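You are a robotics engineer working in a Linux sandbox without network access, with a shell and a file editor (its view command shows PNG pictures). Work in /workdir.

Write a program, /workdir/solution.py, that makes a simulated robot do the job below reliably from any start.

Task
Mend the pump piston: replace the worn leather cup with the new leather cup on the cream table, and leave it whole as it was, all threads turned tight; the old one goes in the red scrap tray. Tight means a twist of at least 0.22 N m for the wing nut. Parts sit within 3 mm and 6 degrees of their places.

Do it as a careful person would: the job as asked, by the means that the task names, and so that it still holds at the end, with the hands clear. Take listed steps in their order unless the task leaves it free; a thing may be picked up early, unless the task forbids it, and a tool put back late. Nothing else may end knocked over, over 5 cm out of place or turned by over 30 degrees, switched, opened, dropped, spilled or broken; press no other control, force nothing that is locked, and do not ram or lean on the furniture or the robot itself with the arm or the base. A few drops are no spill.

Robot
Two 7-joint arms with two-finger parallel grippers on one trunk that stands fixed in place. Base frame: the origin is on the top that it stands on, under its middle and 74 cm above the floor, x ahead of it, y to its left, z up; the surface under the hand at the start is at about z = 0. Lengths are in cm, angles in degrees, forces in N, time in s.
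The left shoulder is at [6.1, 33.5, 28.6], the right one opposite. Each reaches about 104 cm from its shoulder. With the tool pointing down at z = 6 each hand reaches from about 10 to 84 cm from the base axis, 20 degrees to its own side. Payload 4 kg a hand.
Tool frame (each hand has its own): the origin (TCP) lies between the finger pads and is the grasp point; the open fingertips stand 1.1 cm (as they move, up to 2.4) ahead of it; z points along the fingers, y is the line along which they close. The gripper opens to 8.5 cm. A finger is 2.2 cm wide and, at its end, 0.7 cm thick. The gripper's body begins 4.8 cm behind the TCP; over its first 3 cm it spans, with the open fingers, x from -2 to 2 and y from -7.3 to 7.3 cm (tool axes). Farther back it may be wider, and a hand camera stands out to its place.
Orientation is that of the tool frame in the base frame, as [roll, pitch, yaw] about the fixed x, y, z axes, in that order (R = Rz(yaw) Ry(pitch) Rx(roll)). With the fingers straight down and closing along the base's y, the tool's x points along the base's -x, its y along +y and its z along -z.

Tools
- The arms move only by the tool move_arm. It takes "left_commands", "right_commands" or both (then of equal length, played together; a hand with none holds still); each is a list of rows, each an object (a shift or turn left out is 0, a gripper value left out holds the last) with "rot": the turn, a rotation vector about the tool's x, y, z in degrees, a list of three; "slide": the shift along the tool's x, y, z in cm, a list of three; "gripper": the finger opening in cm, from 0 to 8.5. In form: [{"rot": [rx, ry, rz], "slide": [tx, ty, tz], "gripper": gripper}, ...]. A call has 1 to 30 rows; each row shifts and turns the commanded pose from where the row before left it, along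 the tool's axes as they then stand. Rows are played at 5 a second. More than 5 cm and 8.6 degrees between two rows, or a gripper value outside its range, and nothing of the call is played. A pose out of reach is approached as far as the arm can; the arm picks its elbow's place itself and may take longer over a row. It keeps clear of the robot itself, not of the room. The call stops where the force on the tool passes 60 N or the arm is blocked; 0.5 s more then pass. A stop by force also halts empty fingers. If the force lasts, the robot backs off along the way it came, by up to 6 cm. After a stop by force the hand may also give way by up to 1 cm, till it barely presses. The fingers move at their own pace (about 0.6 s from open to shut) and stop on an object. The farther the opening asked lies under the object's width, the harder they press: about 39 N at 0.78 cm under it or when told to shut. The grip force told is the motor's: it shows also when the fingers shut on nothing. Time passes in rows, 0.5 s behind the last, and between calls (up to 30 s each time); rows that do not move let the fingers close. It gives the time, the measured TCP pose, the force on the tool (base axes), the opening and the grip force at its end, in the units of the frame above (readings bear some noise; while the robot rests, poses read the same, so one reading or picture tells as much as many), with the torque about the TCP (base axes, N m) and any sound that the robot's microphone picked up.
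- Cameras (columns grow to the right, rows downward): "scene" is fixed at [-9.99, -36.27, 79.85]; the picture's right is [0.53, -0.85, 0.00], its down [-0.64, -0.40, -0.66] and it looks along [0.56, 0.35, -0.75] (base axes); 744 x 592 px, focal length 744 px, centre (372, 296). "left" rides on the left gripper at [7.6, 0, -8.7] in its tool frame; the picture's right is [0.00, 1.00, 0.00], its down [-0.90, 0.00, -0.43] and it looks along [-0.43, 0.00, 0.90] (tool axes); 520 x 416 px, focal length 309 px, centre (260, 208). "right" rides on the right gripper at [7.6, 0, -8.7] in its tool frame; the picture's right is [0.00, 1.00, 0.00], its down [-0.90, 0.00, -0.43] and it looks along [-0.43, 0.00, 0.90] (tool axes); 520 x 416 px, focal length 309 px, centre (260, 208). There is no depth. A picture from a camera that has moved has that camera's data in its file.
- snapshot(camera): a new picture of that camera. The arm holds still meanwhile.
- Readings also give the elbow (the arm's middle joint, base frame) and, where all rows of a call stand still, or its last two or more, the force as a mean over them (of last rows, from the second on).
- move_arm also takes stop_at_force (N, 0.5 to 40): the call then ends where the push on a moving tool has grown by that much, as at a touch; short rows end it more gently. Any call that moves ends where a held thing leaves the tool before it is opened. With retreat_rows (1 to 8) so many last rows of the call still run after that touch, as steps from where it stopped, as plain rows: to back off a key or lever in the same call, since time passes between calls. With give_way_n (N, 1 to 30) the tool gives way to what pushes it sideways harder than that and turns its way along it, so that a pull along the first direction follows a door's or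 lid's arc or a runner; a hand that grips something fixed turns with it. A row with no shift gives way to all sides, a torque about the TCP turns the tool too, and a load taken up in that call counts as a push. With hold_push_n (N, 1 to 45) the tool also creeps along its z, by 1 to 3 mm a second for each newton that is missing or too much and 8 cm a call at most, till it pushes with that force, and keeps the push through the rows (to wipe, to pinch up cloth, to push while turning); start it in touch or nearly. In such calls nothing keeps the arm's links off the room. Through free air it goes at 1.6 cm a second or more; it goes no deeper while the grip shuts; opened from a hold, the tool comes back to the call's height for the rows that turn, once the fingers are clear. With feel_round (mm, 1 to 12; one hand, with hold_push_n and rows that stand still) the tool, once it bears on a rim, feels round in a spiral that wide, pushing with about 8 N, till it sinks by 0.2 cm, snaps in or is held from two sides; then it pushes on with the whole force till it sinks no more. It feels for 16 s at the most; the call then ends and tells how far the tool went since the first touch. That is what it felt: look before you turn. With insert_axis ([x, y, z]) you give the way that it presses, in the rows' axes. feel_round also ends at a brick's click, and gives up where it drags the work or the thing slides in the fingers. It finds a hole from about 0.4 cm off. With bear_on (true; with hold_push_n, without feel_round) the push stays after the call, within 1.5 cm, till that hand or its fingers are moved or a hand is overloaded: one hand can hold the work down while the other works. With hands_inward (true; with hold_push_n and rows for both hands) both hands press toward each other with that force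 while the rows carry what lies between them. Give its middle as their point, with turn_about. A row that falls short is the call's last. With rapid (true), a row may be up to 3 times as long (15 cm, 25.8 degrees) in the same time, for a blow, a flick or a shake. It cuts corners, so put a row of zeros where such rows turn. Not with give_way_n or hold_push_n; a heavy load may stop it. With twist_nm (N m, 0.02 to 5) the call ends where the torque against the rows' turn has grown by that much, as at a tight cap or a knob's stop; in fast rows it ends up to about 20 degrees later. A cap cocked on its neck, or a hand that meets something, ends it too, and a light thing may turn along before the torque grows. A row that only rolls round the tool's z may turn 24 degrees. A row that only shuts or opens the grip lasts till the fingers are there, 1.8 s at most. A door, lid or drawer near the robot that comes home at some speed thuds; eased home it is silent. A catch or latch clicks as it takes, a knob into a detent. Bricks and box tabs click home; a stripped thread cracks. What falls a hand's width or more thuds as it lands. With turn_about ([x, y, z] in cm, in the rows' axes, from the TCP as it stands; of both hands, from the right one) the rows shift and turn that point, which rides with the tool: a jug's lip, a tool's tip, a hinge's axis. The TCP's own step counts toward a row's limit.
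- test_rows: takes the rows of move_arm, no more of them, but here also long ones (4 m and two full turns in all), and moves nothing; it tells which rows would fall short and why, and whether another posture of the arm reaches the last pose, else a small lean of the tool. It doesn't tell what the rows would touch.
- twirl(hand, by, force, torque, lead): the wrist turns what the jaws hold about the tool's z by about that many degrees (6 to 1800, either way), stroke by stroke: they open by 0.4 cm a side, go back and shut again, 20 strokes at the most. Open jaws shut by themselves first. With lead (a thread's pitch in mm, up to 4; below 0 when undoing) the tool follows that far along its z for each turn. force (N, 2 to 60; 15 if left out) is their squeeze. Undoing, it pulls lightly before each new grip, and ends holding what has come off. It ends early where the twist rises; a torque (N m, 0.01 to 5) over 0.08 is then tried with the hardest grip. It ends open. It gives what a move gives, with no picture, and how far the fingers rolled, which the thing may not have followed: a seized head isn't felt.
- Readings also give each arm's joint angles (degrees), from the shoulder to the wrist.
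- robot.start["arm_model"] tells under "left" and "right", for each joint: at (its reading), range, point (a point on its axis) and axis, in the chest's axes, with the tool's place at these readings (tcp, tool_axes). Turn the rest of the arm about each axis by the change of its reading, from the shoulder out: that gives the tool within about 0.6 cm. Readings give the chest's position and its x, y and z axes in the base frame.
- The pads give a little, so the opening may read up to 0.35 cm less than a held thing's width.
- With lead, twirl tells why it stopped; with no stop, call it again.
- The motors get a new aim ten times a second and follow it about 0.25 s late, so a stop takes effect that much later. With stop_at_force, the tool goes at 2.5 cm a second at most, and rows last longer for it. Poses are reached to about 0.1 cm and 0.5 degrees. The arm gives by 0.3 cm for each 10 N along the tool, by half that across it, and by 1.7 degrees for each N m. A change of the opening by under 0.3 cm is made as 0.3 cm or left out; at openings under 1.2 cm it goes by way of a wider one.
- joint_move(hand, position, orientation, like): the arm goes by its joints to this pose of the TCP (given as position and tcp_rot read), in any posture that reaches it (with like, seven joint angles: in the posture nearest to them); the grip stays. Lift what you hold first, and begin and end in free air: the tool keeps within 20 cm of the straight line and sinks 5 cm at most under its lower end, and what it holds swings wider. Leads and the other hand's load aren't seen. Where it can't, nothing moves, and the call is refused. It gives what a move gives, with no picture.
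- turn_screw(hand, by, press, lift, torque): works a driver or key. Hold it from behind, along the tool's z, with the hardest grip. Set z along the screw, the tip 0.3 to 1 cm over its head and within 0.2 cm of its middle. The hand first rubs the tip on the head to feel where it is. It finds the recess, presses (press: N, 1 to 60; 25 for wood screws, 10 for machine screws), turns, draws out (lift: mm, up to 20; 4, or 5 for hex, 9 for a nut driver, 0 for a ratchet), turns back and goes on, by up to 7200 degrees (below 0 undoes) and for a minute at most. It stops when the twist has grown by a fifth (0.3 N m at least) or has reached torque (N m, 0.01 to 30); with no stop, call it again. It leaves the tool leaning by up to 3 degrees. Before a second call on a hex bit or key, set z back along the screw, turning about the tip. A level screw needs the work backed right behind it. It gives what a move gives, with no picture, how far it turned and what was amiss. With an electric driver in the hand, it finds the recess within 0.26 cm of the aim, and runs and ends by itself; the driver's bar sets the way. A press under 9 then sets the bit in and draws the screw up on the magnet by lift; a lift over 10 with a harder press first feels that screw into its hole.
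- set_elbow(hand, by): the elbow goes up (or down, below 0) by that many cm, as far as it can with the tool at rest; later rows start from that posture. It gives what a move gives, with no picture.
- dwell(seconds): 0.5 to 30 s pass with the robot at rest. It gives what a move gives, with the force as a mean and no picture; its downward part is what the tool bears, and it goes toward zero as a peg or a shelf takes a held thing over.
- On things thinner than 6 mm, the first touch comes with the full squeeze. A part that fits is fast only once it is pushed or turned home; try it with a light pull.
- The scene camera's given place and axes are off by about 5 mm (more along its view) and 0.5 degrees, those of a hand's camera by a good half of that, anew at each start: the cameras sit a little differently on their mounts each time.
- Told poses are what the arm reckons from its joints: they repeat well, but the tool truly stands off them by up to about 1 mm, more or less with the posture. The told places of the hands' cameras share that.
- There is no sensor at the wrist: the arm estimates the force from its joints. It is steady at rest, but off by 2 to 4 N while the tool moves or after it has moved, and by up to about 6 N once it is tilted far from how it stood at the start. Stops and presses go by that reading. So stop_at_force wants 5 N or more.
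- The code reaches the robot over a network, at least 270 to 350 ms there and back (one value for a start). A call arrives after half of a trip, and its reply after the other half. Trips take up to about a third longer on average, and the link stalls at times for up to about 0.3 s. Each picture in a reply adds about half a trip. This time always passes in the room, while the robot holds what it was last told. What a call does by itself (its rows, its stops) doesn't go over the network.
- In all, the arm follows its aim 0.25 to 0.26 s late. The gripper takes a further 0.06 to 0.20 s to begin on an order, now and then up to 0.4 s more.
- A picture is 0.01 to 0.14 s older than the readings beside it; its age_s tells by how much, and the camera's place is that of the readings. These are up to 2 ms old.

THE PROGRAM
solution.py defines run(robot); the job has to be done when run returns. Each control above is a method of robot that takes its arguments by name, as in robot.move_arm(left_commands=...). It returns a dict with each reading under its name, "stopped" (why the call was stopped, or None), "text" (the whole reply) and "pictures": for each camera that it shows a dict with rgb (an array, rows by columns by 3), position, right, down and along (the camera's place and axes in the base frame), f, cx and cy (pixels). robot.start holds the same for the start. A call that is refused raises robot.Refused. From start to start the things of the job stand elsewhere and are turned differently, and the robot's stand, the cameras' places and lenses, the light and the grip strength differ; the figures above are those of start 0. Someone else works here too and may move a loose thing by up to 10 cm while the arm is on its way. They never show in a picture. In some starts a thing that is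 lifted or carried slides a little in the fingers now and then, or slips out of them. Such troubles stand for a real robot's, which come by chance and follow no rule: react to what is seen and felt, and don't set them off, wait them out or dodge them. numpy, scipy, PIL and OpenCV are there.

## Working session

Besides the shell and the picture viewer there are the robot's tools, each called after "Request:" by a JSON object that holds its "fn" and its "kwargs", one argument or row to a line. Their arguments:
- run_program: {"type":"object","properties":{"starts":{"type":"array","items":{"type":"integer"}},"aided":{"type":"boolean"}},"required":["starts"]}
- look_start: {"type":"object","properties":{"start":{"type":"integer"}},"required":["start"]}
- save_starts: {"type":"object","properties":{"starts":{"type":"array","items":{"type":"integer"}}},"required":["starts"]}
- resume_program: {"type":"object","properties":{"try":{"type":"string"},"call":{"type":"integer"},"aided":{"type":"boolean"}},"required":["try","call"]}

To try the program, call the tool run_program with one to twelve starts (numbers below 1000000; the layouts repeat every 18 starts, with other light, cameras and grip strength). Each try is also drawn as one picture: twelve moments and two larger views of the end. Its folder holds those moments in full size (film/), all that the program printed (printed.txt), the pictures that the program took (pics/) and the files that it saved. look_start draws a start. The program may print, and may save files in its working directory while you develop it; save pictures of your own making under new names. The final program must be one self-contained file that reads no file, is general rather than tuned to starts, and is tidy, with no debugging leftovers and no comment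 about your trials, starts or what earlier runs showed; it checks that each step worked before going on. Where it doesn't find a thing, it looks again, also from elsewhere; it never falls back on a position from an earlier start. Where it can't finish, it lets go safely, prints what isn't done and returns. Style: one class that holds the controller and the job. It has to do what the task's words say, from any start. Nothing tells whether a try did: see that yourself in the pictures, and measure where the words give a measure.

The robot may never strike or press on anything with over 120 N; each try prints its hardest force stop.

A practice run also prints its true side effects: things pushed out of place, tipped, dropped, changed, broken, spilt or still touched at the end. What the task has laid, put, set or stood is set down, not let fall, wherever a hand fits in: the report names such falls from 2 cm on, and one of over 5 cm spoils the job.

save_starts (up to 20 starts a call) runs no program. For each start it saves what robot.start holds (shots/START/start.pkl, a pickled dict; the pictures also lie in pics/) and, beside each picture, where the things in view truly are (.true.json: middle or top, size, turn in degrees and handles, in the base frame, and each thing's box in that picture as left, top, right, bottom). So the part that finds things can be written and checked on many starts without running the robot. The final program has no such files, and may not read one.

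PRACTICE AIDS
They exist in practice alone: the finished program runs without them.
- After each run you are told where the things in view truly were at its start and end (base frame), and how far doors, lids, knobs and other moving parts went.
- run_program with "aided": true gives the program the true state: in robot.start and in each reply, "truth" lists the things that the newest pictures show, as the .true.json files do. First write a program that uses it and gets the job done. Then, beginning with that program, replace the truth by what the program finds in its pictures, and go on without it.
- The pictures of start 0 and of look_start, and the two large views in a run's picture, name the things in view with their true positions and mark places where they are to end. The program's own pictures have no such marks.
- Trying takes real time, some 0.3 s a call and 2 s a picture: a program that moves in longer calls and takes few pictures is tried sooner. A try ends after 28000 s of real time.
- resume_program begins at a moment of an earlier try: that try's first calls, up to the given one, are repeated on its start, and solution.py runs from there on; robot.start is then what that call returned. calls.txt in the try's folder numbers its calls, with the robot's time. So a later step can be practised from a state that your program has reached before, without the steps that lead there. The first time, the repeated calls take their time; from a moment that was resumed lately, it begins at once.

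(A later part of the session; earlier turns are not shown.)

Request:
{"fn": "run_program", "kwargs": {
  "starts": [2,3,4,5,7,8,9,11,12,13,14,17],
  "aided": true
}}

```text
start 2: the program ran to its end; ended at 659 s after 294 calls; force stops 0; side effects: none; picture: runs/016_start2/film.png
truly, at the start (base frame, cm): leather cup middle [40.0, -6.5, 5.0], turned 0.0 degrees; piston spacer middle [40.0, -6.5, 5.7], turned 0.0 degrees; leather cup middle [47.1, 1.5, 0.8], turned 131.0 degrees; brass follower middle [40.0, -6.5, 8.4], turned 0.0 degrees; wing nut middle [40.0, -6.5, 10.6], turned 0.0 degrees; worn leather cup middle [40.0, -6.5, 7.6], turned 0.0 degrees; pump scrap top [67.0, -1.5, 0.4], turned 0.0 degrees; leaflet middle [51.5, 21.4, 13.3], turned -10.0 degrees
truly, at the end (base frame, cm): leather cup middle [40.0, -6.5, 5.0], turned 0.0 degrees; piston spacer middle [40.0, -6.5, 5.7], turned 0.0 degrees; leather cup middle [40.0, -6.5, 7.6], turned 124.0 degrees; brass follower middle [40.0, -6.6, 8.4], turned -7.0 degrees; wing nut middle [40.0, -6.5, 10.6], turned -55.0 degrees; worn leather cup middle [66.7, -1.2, 1.2], turned 30.0 degrees; pump scrap top [67.0, -1.5, 0.4], turned 0.0 degrees; red scrap tray middle [67.0, -1.5, 1.2], turned 0.0 degrees; leaflet middle [51.5, 21.4, 13.3], turned -10.0 degrees
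The piston is mended and the worn cup lies in the tray.

start 3: the program ran to its end; ended at 680 s after 305 calls; force stops 0; side effects: none; picture: runs/016_start3/film.png
truly, at the start (base frame, cm): leather cup middle [45.0, -1.5, 5.0], turned 0.0 degrees; piston spacer middle [45.0, -1.5, 5.7], turned 0.0 degrees; leather cup middle [34.4, 6.4, 0.8], turned -170.0 degrees; brass follower middle [45.0, -1.5, 8.4], turned 0.0 degrees; wing nut middle [45.0, -1.5, 10.6], turned 0.0 degrees; worn leather cup middle [45.0, -1.5, 7.6], turned 0.0 degrees; pump scrap top [72.0, 3.5, 0.4], turned 0.0 degrees; leaflet middle [50.2, 28.5, 13.3], turned 3.0 degrees; red scrap tray middle [72.0, 3.5, 1.2], turned 0.0 degrees
truly, at the end (base frame, cm): leather cup middle [45.0, -1.5, 5.0], turned -1.0 degrees; piston spacer middle [45.0, -1.5, 5.7], turned -1.0 degrees; leather cup middle [45.0, -1.5, 7.6], turned 144.0 degrees; brass follower middle [45.0, -1.5, 8.4], turned 5.0 degrees; wing nut middle [45.0, -1.5, 10.6], turned 168.0 degrees; worn leather cup middle [72.3, 3.3, 1.2], turned -4.0 degrees; pump scrap top [72.0, 3.5, 0.4], turned 0.0 degrees; red scrap tray middle [72.0, 3.5, 1.2], turned 0.0 degrees; leaflet middle [50.2, 28.5, 13.3], turned 3.0 degrees
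The piston is mended and the worn cup lies in the tray.

start 4: the program ran to its end; ended at 672 s after 289 calls; force stops 0; side effects: none; picture: runs/016_start4/film.png
truly, at the start (base frame, cm): leather cup middle [45.0, -6.5, 5.0], turned 0.0 degrees; piston spacer middle [45.0, -6.5, 5.7], turned 0.0 degrees; leather cup middle [32.7, -14.6, 0.8], turned -31.0 degrees; brass follower middle [45.0, -6.5, 8.4], turned 0.0 degrees; wing nut middle [45.0, -6.5, 10.6], turned 0.0 degrees; worn leather cup middle [45.0, -6.5, 7.6], turned 0.0 degrees; pump scrap top [72.0, -1.5, 0.4], turned 0.0 degrees; leaflet middle [40.0, 21.9, 13.3], turned -18.0 degrees; red scrap tray middle [72.0, -1.5, 1.2], turned 0.0 degrees
truly, at the end (base frame, cm): leather cup middle [45.0, -6.5, 5.0], turned 0.0 degrees; piston spacer middle [45.0, -6.5, 5.7], turned 0.0 degrees; leather cup middle [45.0, -6.5, 7.6], turned -26.0 degrees; brass follower middle [45.0, -6.5, 8.4], turned -11.0 degrees; wing nut middle [45.0, -6.5, 10.6], turned 132.0 degrees; worn leather cup middle [72.0, -1.2, 1.2], turned -1.0 degrees; pump scrap top [72.0, -1.5, 0.4], turned 0.0 degrees; red scrap tray middle [72.0, -1.5, 1.2], turned 0.0 degrees; leaflet middle [40.0, 21.9, 13.3], turned -18.0 degrees
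The piston is mended and the worn cup lies in the tray.

start 5: the program ran to its end; ended at 716 s after 310 calls; force stops 0; side effects: none; picture: runs/016_start5/film.png
truly, at the start (base frame, cm): leather cup middle [28.5, 5.0, 5.0], turned -90.0 degrees; piston spacer middle [28.5, 5.0, 5.7], turned -90.0 degrees; leather cup middle [35.9, 17.5, 0.8], turned -65.0 degrees; brass follower middle [28.5, 5.0, 8.4], turned -90.0 degrees; wing nut middle [28.5, 5.0, 10.6], turned -90.0 degrees; worn leather cup middle [28.5, 5.0, 7.6], turned -90.0 degrees; pump scrap top [33.5, -22.0, 0.4], turned -90.0 degrees; red scrap tray middle [33.5, -22.0, 1.2], turned -90.0 degrees; leaflet middle [58.8, 15.1, 13.3], turned -78.0 degrees; pump barrel middle [65.9, -45.0, 10.8], turned -140.0 degrees
truly, at the end (base frame, cm): leather cup middle [28.5, 5.0, 5.0], turned -90.0 degrees; piston spacer middle [28.5, 5.0, 5.7], turned -90.0 degrees; leather cup middle [28.5, 5.0, 7.6], turned -66.0 degrees; brass follower middle [28.5, 5.0, 8.4], turned -91.0 degrees; wing nut middle [28.5, 5.0, 10.6], turned 143.0 degrees; worn leather cup middle [33.6, -22.2, 1.2], turned 0.0 degrees; pump scrap top [33.5, -22.0, 0.4], turned -90.0 degrees; red scrap tray middle [33.5, -22.0, 1.2], turned -90.0 degrees
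The piston is mended and the worn cup lies in the tray.

start 7: the program ran to its end; ended at 692 s after 311 calls; force stops 0; side effects: none; picture: runs/016_start7/film.png
truly, at the start (base frame, cm): leather cup middle [40.0, -6.5, 5.0], turned 0.0 degrees; piston spacer middle [40.0, -6.5, 5.7], turned 0.0 degrees; leather cup middle [37.7, 6.5, 0.8], turned 162.0 degrees; brass follower middle [40.0, -6.5, 8.4], turned 0.0 degrees; wing nut middle [40.0, -6.5, 10.6], turned 0.0 degrees; worn leather cup middle [40.0, -6.5, 7.6], turned 0.0 degrees; pump scrap top [67.0, -1.5, 0.4], turned 0.0 degrees; leaflet middle [40.4, 25.4, 13.3], turned -8.0 degrees
truly, at the end (base frame, cm): leather cup middle [40.0, -6.5, 5.0], turned 0.0 degrees; piston spacer middle [40.0, -6.5, 5.7], turned 0.0 degrees; leather cup middle [40.0, -6.5, 7.6], turned -176.0 degrees; brass follower middle [40.0, -6.5, 8.4], turned -23.0 degrees; wing nut middle [40.0, -6.5, 10.6], turned 163.0 degrees; worn leather cup middle [66.9, -1.0, 1.2], turned 15.0 degrees; pump scrap top [67.0, -1.5, 0.4], turned 0.0 degrees; red scrap tray middle [67.0, -1.5, 1.2], turned 0.0 degrees; leaflet middle [40.4, 25.4, 13.3], turned -8.0 degrees
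The piston is mended and the worn cup lies in the tray.

start 8: the program ran to its end; ended at 689 s after 301 calls; force stops 0; side effects: none; picture: runs/016_start8/film.png
truly, at the start (base frame, cm): leather cup middle [45.0, -1.5, 5.0], turned 0.0 degrees; piston spacer middle [45.0, -1.5, 5.7], turned 0.0 degrees; leather cup middle [45.0, -13.8, 0.8], turned 161.0 degrees; brass follower middle [45.0, -1.5, 8.4], turned 0.0 degrees; wing nut middle [45.0, -1.5, 10.6], turned 0.0 degrees; worn leather cup middle [45.0, -1.5, 7.6], turned 0.0 degrees; pump scrap top [72.0, 3.5, 0.4], turned 0.0 degrees; leaflet middle [44.0, 28.4, 13.3], turned -2.0 degrees
truly, at the end (base frame, cm): leather cup middle [45.0, -1.5, 5.0], turned -1.0 degrees; piston spacer middle [45.0, -1.5, 5.7], turned -1.0 degrees; leather cup middle [45.0, -1.5, 7.6], turned 154.0 degrees; brass follower middle [45.0, -1.5, 8.4], turned -5.0 degrees; wing nut middle [45.0, -1.5, 10.6], turned 142.0 degrees; worn leather cup middle [72.0, 3.3, 1.2], turned 0.0 degrees; pump scrap top [72.0, 3.5, 0.4], turned 0.0 degrees; red scrap tray middle [72.0, 3.5, 1.2], turned 0.0 degrees; leaflet middle [44.0, 28.4, 13.3], turned -2.0 degrees
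The piston is mended and the worn cup lies in the tray.

start 9: the program ran to its end; ended at 711 s after 308 calls; force stops 0; side effects: none; picture: runs/016_start9/film.png
truly, at the start (base frame, cm): leather cup middle [40.0, -6.5, 5.0], turned 0.0 degrees; piston spacer middle [40.0, -6.5, 5.7], turned 0.0 degrees; leather cup middle [32.7, 2.0, 0.8], turned 82.0 degrees; brass follower middle [40.0, -6.5, 8.4], turned 0.0 degrees; wing nut middle [40.0, -6.5, 10.6], turned 0.0 degrees; worn leather cup middle [40.0, -6.5, 7.6], turned 0.0 degrees; pump scrap top [67.0, -1.5, 0.4], turned 0.0 degrees; leaflet middle [46.2, 26.4, 13.3], turned 9.0 degrees
truly, at the end (base frame, cm): leather cup middle [40.0, -6.5, 5.0], turned -1.0 degrees; piston spacer middle [40.0, -6.5, 5.7], turned -1.0 degrees; leather cup middle [40.0, -6.5, 7.6], turned 27.0 degrees; brass follower middle [40.0, -6.6, 8.4], turned 5.0 degrees; wing nut middle [40.0, -6.5, 10.6], turned 135.0 degrees; worn leather cup middle [67.0, -1.3, 1.2], turned 28.0 degrees; pump scrap top [67.0, -1.5, 0.4], turned 0.0 degrees; red scrap tray middle [67.0, -1.5, 1.2], turned 0.0 degrees; leaflet middle [46.2, 26.4, 13.3], turned 9.0 degrees
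The piston is mended and the worn cup lies in the tray.

start 11: the program ran to its end; ended at 1673 s after 634 calls; force stops 0; side effects: none; picture: runs/016_start11/film.png
truly, at the start (base frame, cm): leather cup middle [30.8, -18.7, 5.0], turned -45.0 degrees; piston spacer middle [30.8, -18.7, 5.7], turned -45.0 degrees; leather cup middle [40.1, -12.5, 0.8], turned 165.0 degrees; brass follower middle [30.8, -18.7, 8.4], turned -45.0 degrees; wing nut middle [30.8, -18.7, 10.6], turned -45.0 degrees; worn leather cup middle [30.8, -18.7, 7.6], turned -45.0 degrees; pump scrap top [53.4, -34.3, 0.4], turned -45.0 degrees; leaflet middle [51.9, 11.0, 13.3], turned -55.0 degrees; red scrap tray middle [53.4, -34.3, 1.2], turned -45.0 degrees
truly, at the end (base frame, cm): leather cup middle [30.7, -18.7, 5.0], turned -44.0 degrees; piston spacer middle [30.7, -18.7, 5.7], turned -44.0 degrees; leather cup middle [30.7, -18.7, 7.6], turned -175.0 degrees; brass follower middle [30.8, -18.7, 8.4], turned -59.0 degrees; wing nut middle [32.8, 3.3, 1.0], turned -13.0 degrees; worn leather cup middle [53.2, -34.0, 1.2], turned -59.0 degrees; pump scrap top [53.4, -34.3, 0.4], turned -45.0 degrees; leaflet middle [51.9, 11.0, 13.3], turned -55.0 degrees
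Setback: the wing nut is not between the fingers.
Setback: the wing nut is not between the fingers.
Setback: the wing nut is not between the fingers.
Setback: the wing nut is not between the fingers.
Setback: the wing nut is not between the fingers.
Setback: the wing nut is not between the fingers.
Setback: the wing nut is not between the fingers.
Setback: the wing nut is not between the fingers.
Setback: the wing nut cannot be made out.
Not done: screw the wing nut tight, check the tray again.

start 12: the program ran to its end; ended at 411 s after 203 calls; force stops 0; side effects: none; picture: runs/016_start12/film.png
truly, at the start (base frame, cm): leather cup middle [27.2, -22.3, 5.0], turned -45.0 degrees; piston spacer middle [27.2, -22.3, 5.7], turned -45.0 degrees; leather cup middle [12.8, 4.9, 0.8], turned -99.0 degrees; brass follower middle [27.2, -22.3, 8.4], turned -45.0 degrees; wing nut middle [27.2, -22.3, 10.6], turned -45.0 degrees; worn leather cup middle [27.2, -22.3, 7.6], turned -45.0 degrees; pump scrap top [49.9, -37.8, 0.4], turned -45.0 degrees; leaflet middle [51.6, -9.5, 13.3], turned -36.0 degrees; red scrap tray middle [49.9, -37.8, 1.2], turned -45.0 degrees
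truly, at the end (base frame, cm): leather cup middle [27.2, -22.3, 5.0], turned -45.0 degrees; piston spacer middle [27.2, -22.3, 5.7], turned -45.0 degrees; leather cup middle [12.8, 4.9, 0.8], turned -99.0 degrees; brass follower middle [42.1, -25.1, 1.2], turned -90.0 degrees; wing nut middle [19.9, -6.8, 1.1], turned 135.0 degrees; worn leather cup middle [27.2, -22.3, 7.6], turned -45.0 degrees; pump scrap top [49.9, -37.8, 0.4], turned -45.0 degrees; leaflet middle [51.6, -9.5, 13.3], turned -36.0 degrees; red scrap tray middle [49.9, -37.8, 1.2], turned -45.0 degrees
Setback: the hand cannot get to its place.
Setback: the hand cannot get to its place.
Setback: the hand cannot get to its place.
Setback: the hand cannot get to its place.
Setback: the hand cannot get to its place.
Setback: the hand cannot get to its place.
Setback: the hand cannot get to its place.
Setback: the hand cannot get to its place.
Not done: lay the worn cup in the tray, fit the new cup, fit the follower, screw the wing nut tight, check the tray again.

start 13: the program ran to its end; ended at 586 s after 273 calls; force stops 0; side effects: none; picture: runs/016_start13/film.png
truly, at the start (base frame, cm): leather cup middle [28.5, 5.0, 5.0], turned -90.0 degrees; piston spacer middle [28.5, 5.0, 5.7], turned -90.0 degrees; leather cup middle [32.2, 18.9, 0.8], turned -154.0 degrees; brass follower middle [28.5, 5.0, 8.4], turned -90.0 degrees; wing nut middle [28.5, 5.0, 10.6], turned -90.0 degrees; worn leather cup middle [28.5, 5.0, 7.6], turned -90.0 degrees; pump scrap top [33.5, -22.0, 0.4], turned -90.0 degrees; red scrap tray middle [33.5, -22.0, 1.2], turned -90.0 degrees; leaflet middle [56.2, 14.3, 13.3], turned -75.0 degrees; pump barrel middle [65.9, -45.0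, 10.8], turned -140.0 degrees
truly, at the end (base frame, cm): leather cup middle [28.5, 5.0, 5.0], turned -90.0 degrees; piston spacer middle [28.5, 5.0, 5.7], turned -90.0 degrees; leather cup middle [28.4, 5.0, 7.6], turned -155.0 degrees; brass follower middle [28.5, 5.0, 8.4], turned -90.0 degrees; wing nut middle [7.0, 3.5, 1.1], turned 70.0 degrees; worn leather cup middle [33.5, -22.2, 1.2], turned 15.0 degrees; pump scrap top [33.5, -22.0, 0.4], turned -90.0 degrees
Setback: the fingers cannot get round the wing nut.
Setback: the fingers cannot get round the wing nut.
Setback: the fingers cannot get round the wing nut.
Setback: the fingers cannot get round the wing nut.
Setback: the fingers cannot get round the wing nut.
Setback: the fingers cannot get round the wing nut.
Setback: the fingers cannot get round the wing nut.
Setback: the fingers cannot get round the wing nut.
Not done: screw the wing nut tight, check the tray again.

start 14: the program ran to its end; ended at 647 s after 275 calls; force stops 0; side effects: none; picture: runs/016_start14/film.png
truly, at the start (base frame, cm): leather cup middle [45.0, -1.5, 5.0], turned 0.0 degrees; piston spacer middle [45.0, -1.5, 5.7], turned 0.0 degrees; leather cup middle [34.0, -2.1, 0.8], turned 7.0 degrees; brass follower middle [45.0, -1.5, 8.4], turned 0.0 degrees; wing nut middle [45.0, -1.5, 10.6], turned 0.0 degrees; worn leather cup middle [45.0, -1.5, 7.6], turned 0.0 degrees; pump scrap top [72.0, 3.5, 0.4], turned 0.0 degrees; leaflet middle [38.8, 33.6, 13.3], turned -13.0 degrees
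truly, at the end (base frame, cm): leather cup middle [45.0, -1.6, 5.0], turned -1.0 degrees; piston spacer middle [45.0, -1.6, 5.7], turned -1.0 degrees; leather cup middle [45.0, -1.5, 7.6], turned -119.0 degrees; brass follower middle [45.0, -1.5, 8.4], turned 10.0 degrees; wing nut middle [43.1, -10.3, 1.0], turned 84.0 degrees; worn leather cup middle [72.2, 3.5, 1.2], turned -1.0 degrees; pump scrap top [72.0, 3.5, 0.4], turned 0.0 degrees; red scrap tray middle [72.0, 3.5, 1.2], turned 0.0 degrees
Setback: the wing nut is not between the fingers.
Setback: the fingers cannot get round the wing nut.
Setback: the fingers cannot get round the wing nut.
Setback: the fingers cannot get round the wing nut.
Setback: the fingers cannot get round the wing nut.
Setback: the fingers cannot get round the wing nut.
Setback: the fingers cannot get round the wing nut.
Setback: the fingers cannot get round the wing nut.
Setback: the fingers cannot get round the wing nut.
Not done: screw the wing nut tight, check the tray again.

start 17: the program ran to its end; ended at 454 s after 214 calls; force stops 0; side effects: none; picture: runs/016_start17/film.png
truly, at the start (base frame, cm): leather cup middle [30.8, -25.8, 5.0], turned -45.0 degrees; piston spacer middle [30.8, -25.8, 5.7], turned -45.0 degrees; leather cup middle [16.4, -14.8, 0.8], turned -32.0 degrees; brass follower middle [30.8, -25.8, 8.4], turned -45.0 degrees; wing nut middle [30.8, -25.8, 10.6], turned -45.0 degrees; worn leather cup middle [30.8, -25.8, 7.6], turned -45.0 degrees; pump scrap top [53.4, -41.4, 0.4], turned -45.0 degrees; leaflet middle [52.6, -0.2, 13.3], turned -57.0 degrees; red scrap tray middle [53.4, -41.4, 1.2], turned -45.0 degrees
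truly, at the end (base frame, cm): leather cup middle [30.7, -25.8, 5.0], turned -45.0 degrees; piston spacer middle [30.7, -25.8, 5.7], turned -45.0 degrees; leather cup middle [16.4, -14.8, 0.8], turned -32.0 degrees; brass follower middle [46.1, -23.1, 1.2], turned -119.0 degrees; wing nut middle [37.9, -13.0, 1.1], turned 76.0 degrees; worn leather cup middle [30.7, -25.8, 7.6], turned -45.0 degrees; pump scrap top [53.4, -41.4, 0.4], turned -45.0 degrees; leaflet middle [52.6, -0.2, 13.3], turned -57.0 degrees; red scrap tray middle [53.4, -41.4, 1.2], turned -45.0 degrees
Setback: the follower sticks on the rod.
Setback: the hand cannot get to its place.
Setback: the hand cannot get to its place.
Setback: the hand cannot get to its place.
Setback: the hand cannot get to its place.
Setback: the hand cannot get to its place.
Setback: the hand cannot get to its place.
Setback: the hand cannot get to its place.
Setback: the hand cannot get to its place.
Not done: lay the worn cup in the tray, fit the new cup, fit the follower, screw the wing nut tight, check the tray again.
```

```bash
cd /workdir && python dev/rep.py 016
```

```text
== 016_start2
  rod 40.01,-6.48,0.00 <0.03,-0.09,-0.49 y0 t0.2>/0.49 9.71/0.47 7.33/0.64 6.78/0.63 6.84/0.65 7.41/0.63 9.67/0.49
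  grip 0.50/0.09 0.55/0.09 0.64/0.09 0.65/0.09 0.54/0.09 0.54/0.09 0.64/0.09 0.65/0.09 0.64/0.10 0.63/0.10 0.55/0.07 0.47/0.06
  pulls 0.0 0.0 0.0 0.0 0.0 0.0 0.0 0.0 0.0 0.0 0.16 0.0  tight |idle0.00 0.3 0.32 0.32 0.28 0.2 0.39 0.27 0.31 0.22 0.18 |idle0.01 0.34 0.21 0.24 0.35 0.56 -0.05  feel 4
== 016_start3
  rod 45.03,-1.63,0.00 <-0.06,0.25,-0.09 y-0 t0.2>/0.51 9.59/0.49 7.22/0.69 6.76/0.63 6.75/0.69 7.25/0.66 9.59/0.51
  grip 0.46/-0.13 0.54/-0.12 0.71/-0.10 0.67/-0.10 0.52/-0.13 0.59/-0.14 0.60/-0.11 0.64/-0.11 0.65/-0.13 0.65/-0.12 0.51/-0.12 0.54/-0.13
  pulls 0.0 0.0 0.0 0.0 0.0 0.0 0.0 0.0 0.0 0.0 0.0 0.2 0.0  tight |idle-0.03 0.29 0.47 -0.07  feel 4
    #171 ['right hand out of reach, approached as far as the arm can: row 5 (row 5: joint 4 at its end (1 is at the shoul']
== 016_start4
  rod 44.97,-6.44,0.00 <0.04,0.21,-0.06 y-0 t0.1>/0.51 9.67/0.51 7.26/0.66 6.77/0.55 6.70/0.64 7.21/0.60 9.64/0.58
  grip 0.53/0.05 0.43/0.05 0.60/0.06 0.64/0.05 0.54/0.07 0.55/0.07 0.67/0.06 0.64/0.06 0.65/0.06 0.60/0.06 0.51/0.07 0.49/0.05
  pulls 0.0 0.0 0.0 0.0 0.01 0.0 0.01 0.0 0.0 0.0 0.0 0.25 0.0  tight |idle0.06 0.45 0.9 0.03  feel 2
== 016_start5
  rod 28.60,5.06,0.00 <0.07,-0.18,0.57 y-0 t0.1>/0.51 9.62/0.55 7.20/0.68 6.75/0.55 6.71/0.62 7.13/0.65 9.59/0.51
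  grip 0.52/-0.01 0.44/0.00 0.66/0.01 0.69/0.01 0.54/0.00 0.58/0.01 0.66/0.01 0.64/0.02 0.69/0.02 0.66/0.02 0.51/0.02 0.54/0.01
  pulls 0.0 0.0 0.0 0.0 0.0 0.0 0.01 0.0 0.0 0.0 0.05 0.18 0.0  tight |idle0.08 0.37 0.28 0.22 0.22 0.15 0.14 0.08 |idle0.07 0.38 0.57 -0.05  feel 3
== 016_start7
  rod 40.05,-6.46,0.00 <0.04,-0.32,-0.26 y0 t0.2>/0.50 9.60/0.51 7.25/0.68 6.72/0.62 6.64/0.62 7.19/0.66 9.60/0.50
  grip 0.23/0.14 0.54/0.13 0.66/0.15 0.64/0.15 0.50/0.16 0.54/0.15 0.68/0.15 0.65/0.15 0.61/0.14 0.64/0.16 0.49/0.16 0.50/0.15
  pulls 0.0 0.0 0.0 0.0 0.0 0.01 0.0 0.0 0.0 0.01 0.0 0.37 0.0  tight |idle-0.20 0.07 0.03 0.11 0.17 0.22 0.18 0.07 0.1 0.23 0.1 0.2 0.15 0.32 -0.2  feel 3
== 016_start8
  rod 44.99,-1.63,0.00 <-0.09,0.01,0.01 y-0 t0.2>/0.50 9.64/0.50 7.26/0.68 6.74/0.61 6.71/0.68 7.15/0.66 9.57/0.51
  grip 0.46/-0.09 0.55/-0.09 0.66/-0.08 0.61/-0.08 0.45/-0.07 0.49/-0.08 0.64/-0.08 0.65/-0.07 0.62/-0.07 0.63/-0.08 0.58/-0.09 0.53/-0.08
  pulls 0.0 0.0 0.0 0.0 0.0 0.01 0.0 0.0 0.0 0.0 0.0 0.28 0.0  tight |idle0.01 0.33 0.48 -0.12  feel 3
    #167 ['right hand out of reach, approached as far as the arm can: row 6 (row 6: joint 4 at its end (1 is at the shoul']
== 016_start9
  rod 39.92,-6.63,0.00 <0.16,-0.04,-0.34 y-0 t0.2>/0.48 9.64/0.53 7.22/0.69 6.72/0.57 6.84/0.61 7.35/0.66 9.56/0.52
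  grip 0.50/-0.07 0.45/-0.09 0.62/-0.07 0.63/-0.05 0.51/-0.06 0.57/-0.06 0.61/-0.05 0.64/-0.04 0.63/-0.06 0.62/-0.07 0.50/-0.06 0.47/-0.06
  pulls 0.0 0.0 0.01 0.0 0.0 0.01 0.0 0.0 0.0 0.0 0.0 0.2 0.0  tight |idle0.00 0.38 0.29 0.19 0.42 0.77 -0.07  feel 2
== 016_start11
  rod 30.71,-18.65,0.00 <0.29,0.19,-0.16 y-0 t0.1>/0.52 9.59/0.51 7.19/0.67 6.73/0.60 6.82/0.62 7.14/0.58
  grip 0.48/0.04 0.65/0.05 0.68/0.05 0.54/0.06 0.57/0.07 0.70/0.06 0.65/0.06 0.70/0.05 0.62/0.05 0.60/0.05 0.64/0.05 0.60/0.05 0.67/0.05 0.58/0.07 0.62/0.07 0.50/0.09 0.57/0.16 0.48/0.09 0.57/0.11 0.13/-0.99 0.55/0.10 0.55/0.13
  pulls 0.0 0.0 0.01 0.0 0.0 0.01 0.01 0.01 0.0 0.0 0.21  tight  feel 3
    #116 ['heard: thud', 'stopped in row 8 (right hand): the held thing left the tool; the commanded pose is now the measured one']
    #117 !! the wing nut is not between the fingers
    #146 ['right hand out of reach, approached as far as the arm can: row 12 (row 12: joint 4 at its end (1 is at the sho']
    #148 ['right hand out of reach, approached as far as the arm can: row 1 (row 1: joint 4 at its end (1 is at the shoul']
    #222 > stand_up
    #228 ['stopped in row 8 (right hand): the held thing left the tool; the commanded pose is now the measured one']
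    #229 !! the wing nut is not between the fingers
    #255 > stand_up
    #277 !! the wing nut is not between the fingers
    #291 > stand_up
    #330 ['stopped in row 2 (right hand): the held thing left the tool; the commanded pose is now the measured one']
    #334 !! the wing nut is not between the fingers
    #354 > stand_up
    #388 ['stopped in row 2 (right hand): the held thing left the tool; the commanded pose is now the measured one']
    #392 !! the wing nut is not between the fingers
    #430 > stand_up
    #451 !! the wing nut is not between the fingers
    #465 ['stopped in row 4 (right hand): the held thing left the tool; the commanded pose is now the measured one']
    #465 > stand_up
    #467 !! the wing nut is not between the fingers
    #499 > stand_up
    #525 ['stopped in row 3 (right hand): the held thing left the tool; the commanded pose is now the measured one']
    #529 !! the wing nut is not between the fingers
    #536 > search wing nut
    #539 > search wing nut
    #542 > search wing nut
    #547 > search wing nut
    #552 > search wing nut
    #555 > search wing nut
    #558 > search wing nut
    #563 > search wing nut
    #566 > search wing nut
    #569 > search wing nut
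    #572 > search wing nut
    #577 > search wing nut
    #582 > search wing nut
    #585 > search wing nut
    #590 > search wing nut
    #593 > search wing nut
    #596 > search wing nut
    #599 > search wing nut
    #606 > search wing nut
    #613 > search wing nut
    #618 > search wing nut
    #625 > search wing nut
    #630 !! the wing nut cannot be made out
== 016_start12
  rod 27.31,-22.23,0.00 <0.17,-0.04,0.39 y-0 t0.2>/0.50 9.65/0.49 7.36/0.63 6.70/0.61 6.77/0.59 6.76/0.58 6.77/0.59 6.75/0.58 6.78/0.60 6.80/0.58 6.77/0.60
  grip 0.54/-0.04 0.49/-0.04 0.61/-0.06 0.66/-0.04
  pulls 0.01 0.0 0.0 0.0 0.0 0.0 0.01 0.0 0.0 0.0 0.25  tight  feel 0
    #141 ['right hand out of reach, approached as far as the arm can: row 2 (row 2: joint 4 at its end (1 is at the shoul']
    #142 ['right hand out of reach, approached as far as the arm can: row 2 (row 2: joint 4 at its end (1 is at the shoul']
    #143 ['right hand out of reach, approached as far as the arm can: row 1 (row 1: joint 4 at its end (1 is at the shoul']
    #144 ['right hand out of reach, approached as far as the arm can: row 1 (row 1: joint 4 at its end (1 is at the shoul']
    #144 !! the hand cannot get to its place
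    #150 ['right hand out of reach, approached as far as the arm can: row 2 (row 2: joint 4 at its end (1 is at the shoul']
    #151 ['right hand out of reach, approached as far as the arm can: row 2 (row 2: joint 4 at its end (1 is at the shoul']
    #152 ['right hand out of reach, approached as far as the arm can: row 2 (row 2: joint 4 at its end (1 is at the shoul']
    #152 !! the hand cannot get to its place
    #158 ['right hand out of reach, approached as far as the arm can: row 2 (row 2: joint 4 at its end (1 is at the shoul']
    #159 ['right hand out of reach, approached as far as the arm can: row 2 (row 2: joint 4 at its end (1 is at the shoul']
    #160 ['right hand out of reach, approached as far as the arm can: row 1 (row 1: joint 4 at its end (1 is at the shoul']
    #160 !! the hand cannot get to its place
    #166 ['right hand out of reach, approached as far as the arm can: row 2 (row 2: joint 4 at its end (1 is at the shoul']
    #167 ['right hand out of reach, approached as far as the arm can: row 2 (row 2: joint 4 at its end (1 is at the shoul']
    #168 ['right hand out of reach, approached as far as the arm can: row 2 (row 2: joint 4 at its end (1 is at the shoul']
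    #168 !! the hand cannot get to its place
    #174 ['right hand out of reach, approached as far as the arm can: row 2 (row 2: joint 4 at its end (1 is at the shoul']
    #175 ['right hand out of reach, approached as far as the arm can: row 2 (row 2: joint 4 at its end (1 is at the shoul']
    #176 ['right hand out of reach, approached as far as the arm can: row 2 (row 2: joint 4 at its end (1 is at the shoul']
    #176 !! the hand cannot get to its place
    #182 ['right hand out of reach, approached as far as the arm can: row 2 (row 2: joint 4 at its end (1 is at the shoul']
    #183 ['right hand out of reach, approached as far as the arm can: row 2 (row 2: joint 4 at its end (1 is at the shoul']
    #184 ['right hand out of reach, approached as far as the arm can: row 2 (row 2: joint 4 at its end (1 is at the shoul']
    #184 !! the hand cannot get to its place
    #190 ['right hand out of reach, approached as far as the arm can: row 2 (row 2: joint 4 at its end (1 is at the shoul']
    #191 ['right hand out of reach, approached as far as the arm can: row 2 (row 2: joint 4 at its end (1 is at the shoul']
    #192 ['right hand out of reach, approached as far as the arm can: row 2 (row 2: joint 4 at its end (1 is at the shoul']
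    #192 !! the hand cannot get to its place
    #198 ['right hand out of reach, approached as far as the arm can: row 2 (row 2: joint 4 at its end (1 is at the shoul']
    #199 ['right hand out of reach, approached as far as the arm can: row 2 (row 2: joint 4 at its end (1 is at the shoul']
    #200 ['right hand out of reach, approached as far as the arm can: row 2 (row 2: joint 4 at its end (1 is at the shoul']
    #200 !! the hand cannot get to its place
== 016_start13
  rod 28.48,4.94,0.00 <0.02,-0.19,0.46 y-0 t0.3>/0.50 9.60/0.48 7.28/0.67 6.68/0.58 6.84/0.66 7.24/0.60
  grip 0.49/-0.14 0.40/-0.13 0.65/-0.12 0.65/-0.13 0.49/-0.15 0.62/-0.13 0.72/-0.14 0.70/-0.14 0.61/-0.14 0.65/-0.13
  pulls 0.0 0.0 0.0 0.0 0.0 0.0 0.0 0.0 0.01 0.0 0.15  tight  feel 4
    #212 ["right hand out of reach, approached as far as the arm can: row 3 (row 3: the arm would meet the robot's body; "]
    #214 ["right hand out of reach, approached as far as the arm can: row 1 (row 1: the arm would meet the robot's body; "]
    #214 !! the fingers cannot get round the wing nut
    #220 ["right hand out of reach, approached as far as the arm can: row 3 (row 3: the arm would meet the robot's body; "]
    #222 ["right hand out of reach, approached as far as the arm can: row 1 (row 1: the arm would meet the robot's body; "]
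    #222 !! the fingers cannot get round the wing nut
    #228 ["right hand out of reach, approached as far as the arm can: row 3 (row 3: the arm would meet the robot's body; "]
    #230 ["right hand out of reach, approached as far as the arm can: row 1 (row 1: the arm would meet the robot's body; "]
    #230 !! the fingers cannot get round the wing nut
    #236 ["right hand out of reach, approached as far as the arm can: row 3 (row 3: the arm would meet the robot's body; "]
    #238 ["right hand out of reach, approached as far as the arm can: row 1 (row 1: the arm would meet the robot's body; "]
    #238 !! the fingers cannot get round the wing nut
    #244 ["right hand out of reach, approached as far as the arm can: row 3 (row 3: the arm would meet the robot's body; "]
    #246 ["right hand out of reach, approached as far as the arm can: row 1 (row 1: the arm would meet the robot's body; "]
    #246 !! the fingers cannot get round the wing nut
    #252 ["right hand out of reach, approached as far as the arm can: row 3 (row 3: the arm would meet the robot's body; "]
    #254 ["right hand out of reach, approached as far as the arm can: row 1 (row 1: the arm would meet the robot's body; "]
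    #254 !! the fingers cannot get round the wing nut
    #260 ["right hand out of reach, approached as far as the arm can: row 3 (row 3: the arm would meet the robot's body; "]
    #262 ["right hand out of reach, approached as far as the arm can: row 1 (row 1: the arm would meet the robot's body; "]
    #262 !! the fingers cannot get round the wing nut
    #268 ["right hand out of reach, approached as far as the arm can: row 3 (row 3: the arm would meet the robot's body; "]
    #270 ["right hand out of reach, approached as far as the arm can: row 1 (row 1: the arm would meet the robot's body; "]
    #270 !! the fingers cannot get round the wing nut
== 016_start14
  rod 44.93,-1.52,0.00 <0.09,0.03,0.18 y0 t0.2>/0.50 9.59/0.49 7.22/0.67 6.75/0.62 6.87/0.62 7.34/0.68
  grip 0.60/0.01 0.70/0.01 0.66/0.02 0.51/0.00 0.57/0.01 0.69/0.01 0.63/0.01 0.65/0.02 0.66/0.01
  pulls 0.0 0.0 0.0 0.0 0.0 0.0 0.0 0.01 0.0 0.0 0.13  tight  feel 1
    #110 ['heard: thud', 'stopped in row 11 (right hand): the held thing left the tool; the commanded pose is now the measured one']
    #111 !! the wing nut is not between the fingers
    #154 ['right hand out of reach, approached as far as the arm can: row 6 (row 6: joint 4 at its end (1 is at the shoul']
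    #209 !! the fingers cannot get round the wing nut
    #218 !! the fingers cannot get round the wing nut
    #227 !! the fingers cannot get round the wing nut
    #236 !! the fingers cannot get round the wing nut
    #245 !! the fingers cannot get round the wing nut
    #254 !! the fingers cannot get round the wing nut
    #263 !! the fingers cannot get round the wing nut
    #272 !! the fingers cannot get round the wing nut
== 016_start17
  rod 30.80,-25.75,0.00 <0.01,0.00,-0.59 y-0 t0.2>/0.51 9.61/0.50 7.27/0.67 7.31/0.62 6.71/0.58 6.74/0.59 6.73/0.59 6.69/0.52 6.68/0.54 6.71/0.56 6.76/0.59 6.70/0.56
  grip 0.48/0.07 0.47/0.09 0.61/0.09 0.64/0.10
  pulls 0.0 0.0 0.01 0.0 0.0 0.0 0.0 0.0 0.0 0.0 0.26  tight  feel 0
    #128 !! the follower sticks on the rod
    #153 ['right hand out of reach, approached as far as the arm can: row 1 (row 1: joint 4 at its end (1 is at the shoul']
    #154 ['right hand out of reach, approached as far as the arm can: row 1 (row 1: joint 4 at its end (1 is at the shoul']
    #155 ['right hand out of reach, approached as far as the arm can: row 1 (row 1: joint 4 at its end (1 is at the shoul']
    #155 !! the hand cannot get to its place
    #161 ['right hand out of reach, approached as far as the arm can: row 4 (row 4: joint 4 at its end (1 is at the shoul']
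    #162 ['right hand out of reach, approached as far as the arm can: row 2 (row 2: joint 4 at its end (1 is at the shoul']
    #163 ['right hand out of reach, approached as far as the arm can: row 2 (row 2: joint 4 at its end (1 is at the shoul']
    #163 !! the hand cannot get to its place
    #169 ['right hand out of reach, approached as far as the arm can: row 3 (row 3: joint 4 at its end (1 is at the shoul']
    #170 ['right hand out of reach, approached as far as the arm can: row 2 (row 2: joint 4 at its end (1 is at the shoul']
    #171 ['right hand out of reach, approached as far as the arm can: row 2 (row 2: joint 4 at its end (1 is at the shoul']
    #171 !! the hand cannot get to its place
    #177 ['right hand out of reach, approached as far as the arm can: row 4 (row 4: joint 4 at its end (1 is at the shoul']
    #178 ['right hand out of reach, approached as far as the arm can: row 2 (row 2: joint 4 at its end (1 is at the shoul']
    #179 ['right hand out of reach, approached as far as the arm can: row 2 (row 2: joint 4 at its end (1 is at the shoul']
    #179 !! the hand cannot get to its place
    #185 ['right hand out of reach, approached as far as the arm can: row 3 (row 3: joint 4 at its end (1 is at the shoul']
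    #186 ['right hand out of reach, approached as far as the arm can: row 2 (row 2: joint 4 at its end (1 is at the shoul']
    #187 ['right hand out of reach, approached as far as the arm can: row 2 (row 2: joint 4 at its end (1 is at the shoul']
    #187 !! the hand cannot get to its place
    #193 ['right hand out of reach, approached as far as the arm can: row 3 (row 3: joint 4 at its end (1 is at the shoul']
    #194 ['right hand out of reach, approached as far as the arm can: row 2 (row 2: joint 4 at its end (1 is at the shoul']
    #195 ['right hand out of reach, approached as far as the arm can: row 2 (row 2: joint 4 at its end (1 is at the shoul']
    #195 !! the hand cannot get to its place
    #201 ['right hand out of reach, approached as far as the arm can: row 4 (row 4: joint 4 at its end (1 is at the shoul']
    #202 ['right hand out of reach, approached as far as the arm can: row 2 (row 2: joint 4 at its end (1 is at the shoul']
    #203 ['right hand out of reach, approached as far as the arm can: row 2 (row 2: joint 4 at its end (1 is at the shoul']
    #203 !! the hand cannot get to its place
    #209 ['right hand out of reach, approached as far as the arm can: row 4 (row 4: joint 4 at its end (1 is at the shoul']
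    #210 ['right hand out of reach, approached as far as the arm can: row 2 (row 2: joint 4 at its end (1 is at the shoul']
    #211 ['right hand out of reach, approached as far as the arm can: row 2 (row 2: joint 4 at its end (1 is at the shoul']
    #211 !! the hand cannot get to its place
```

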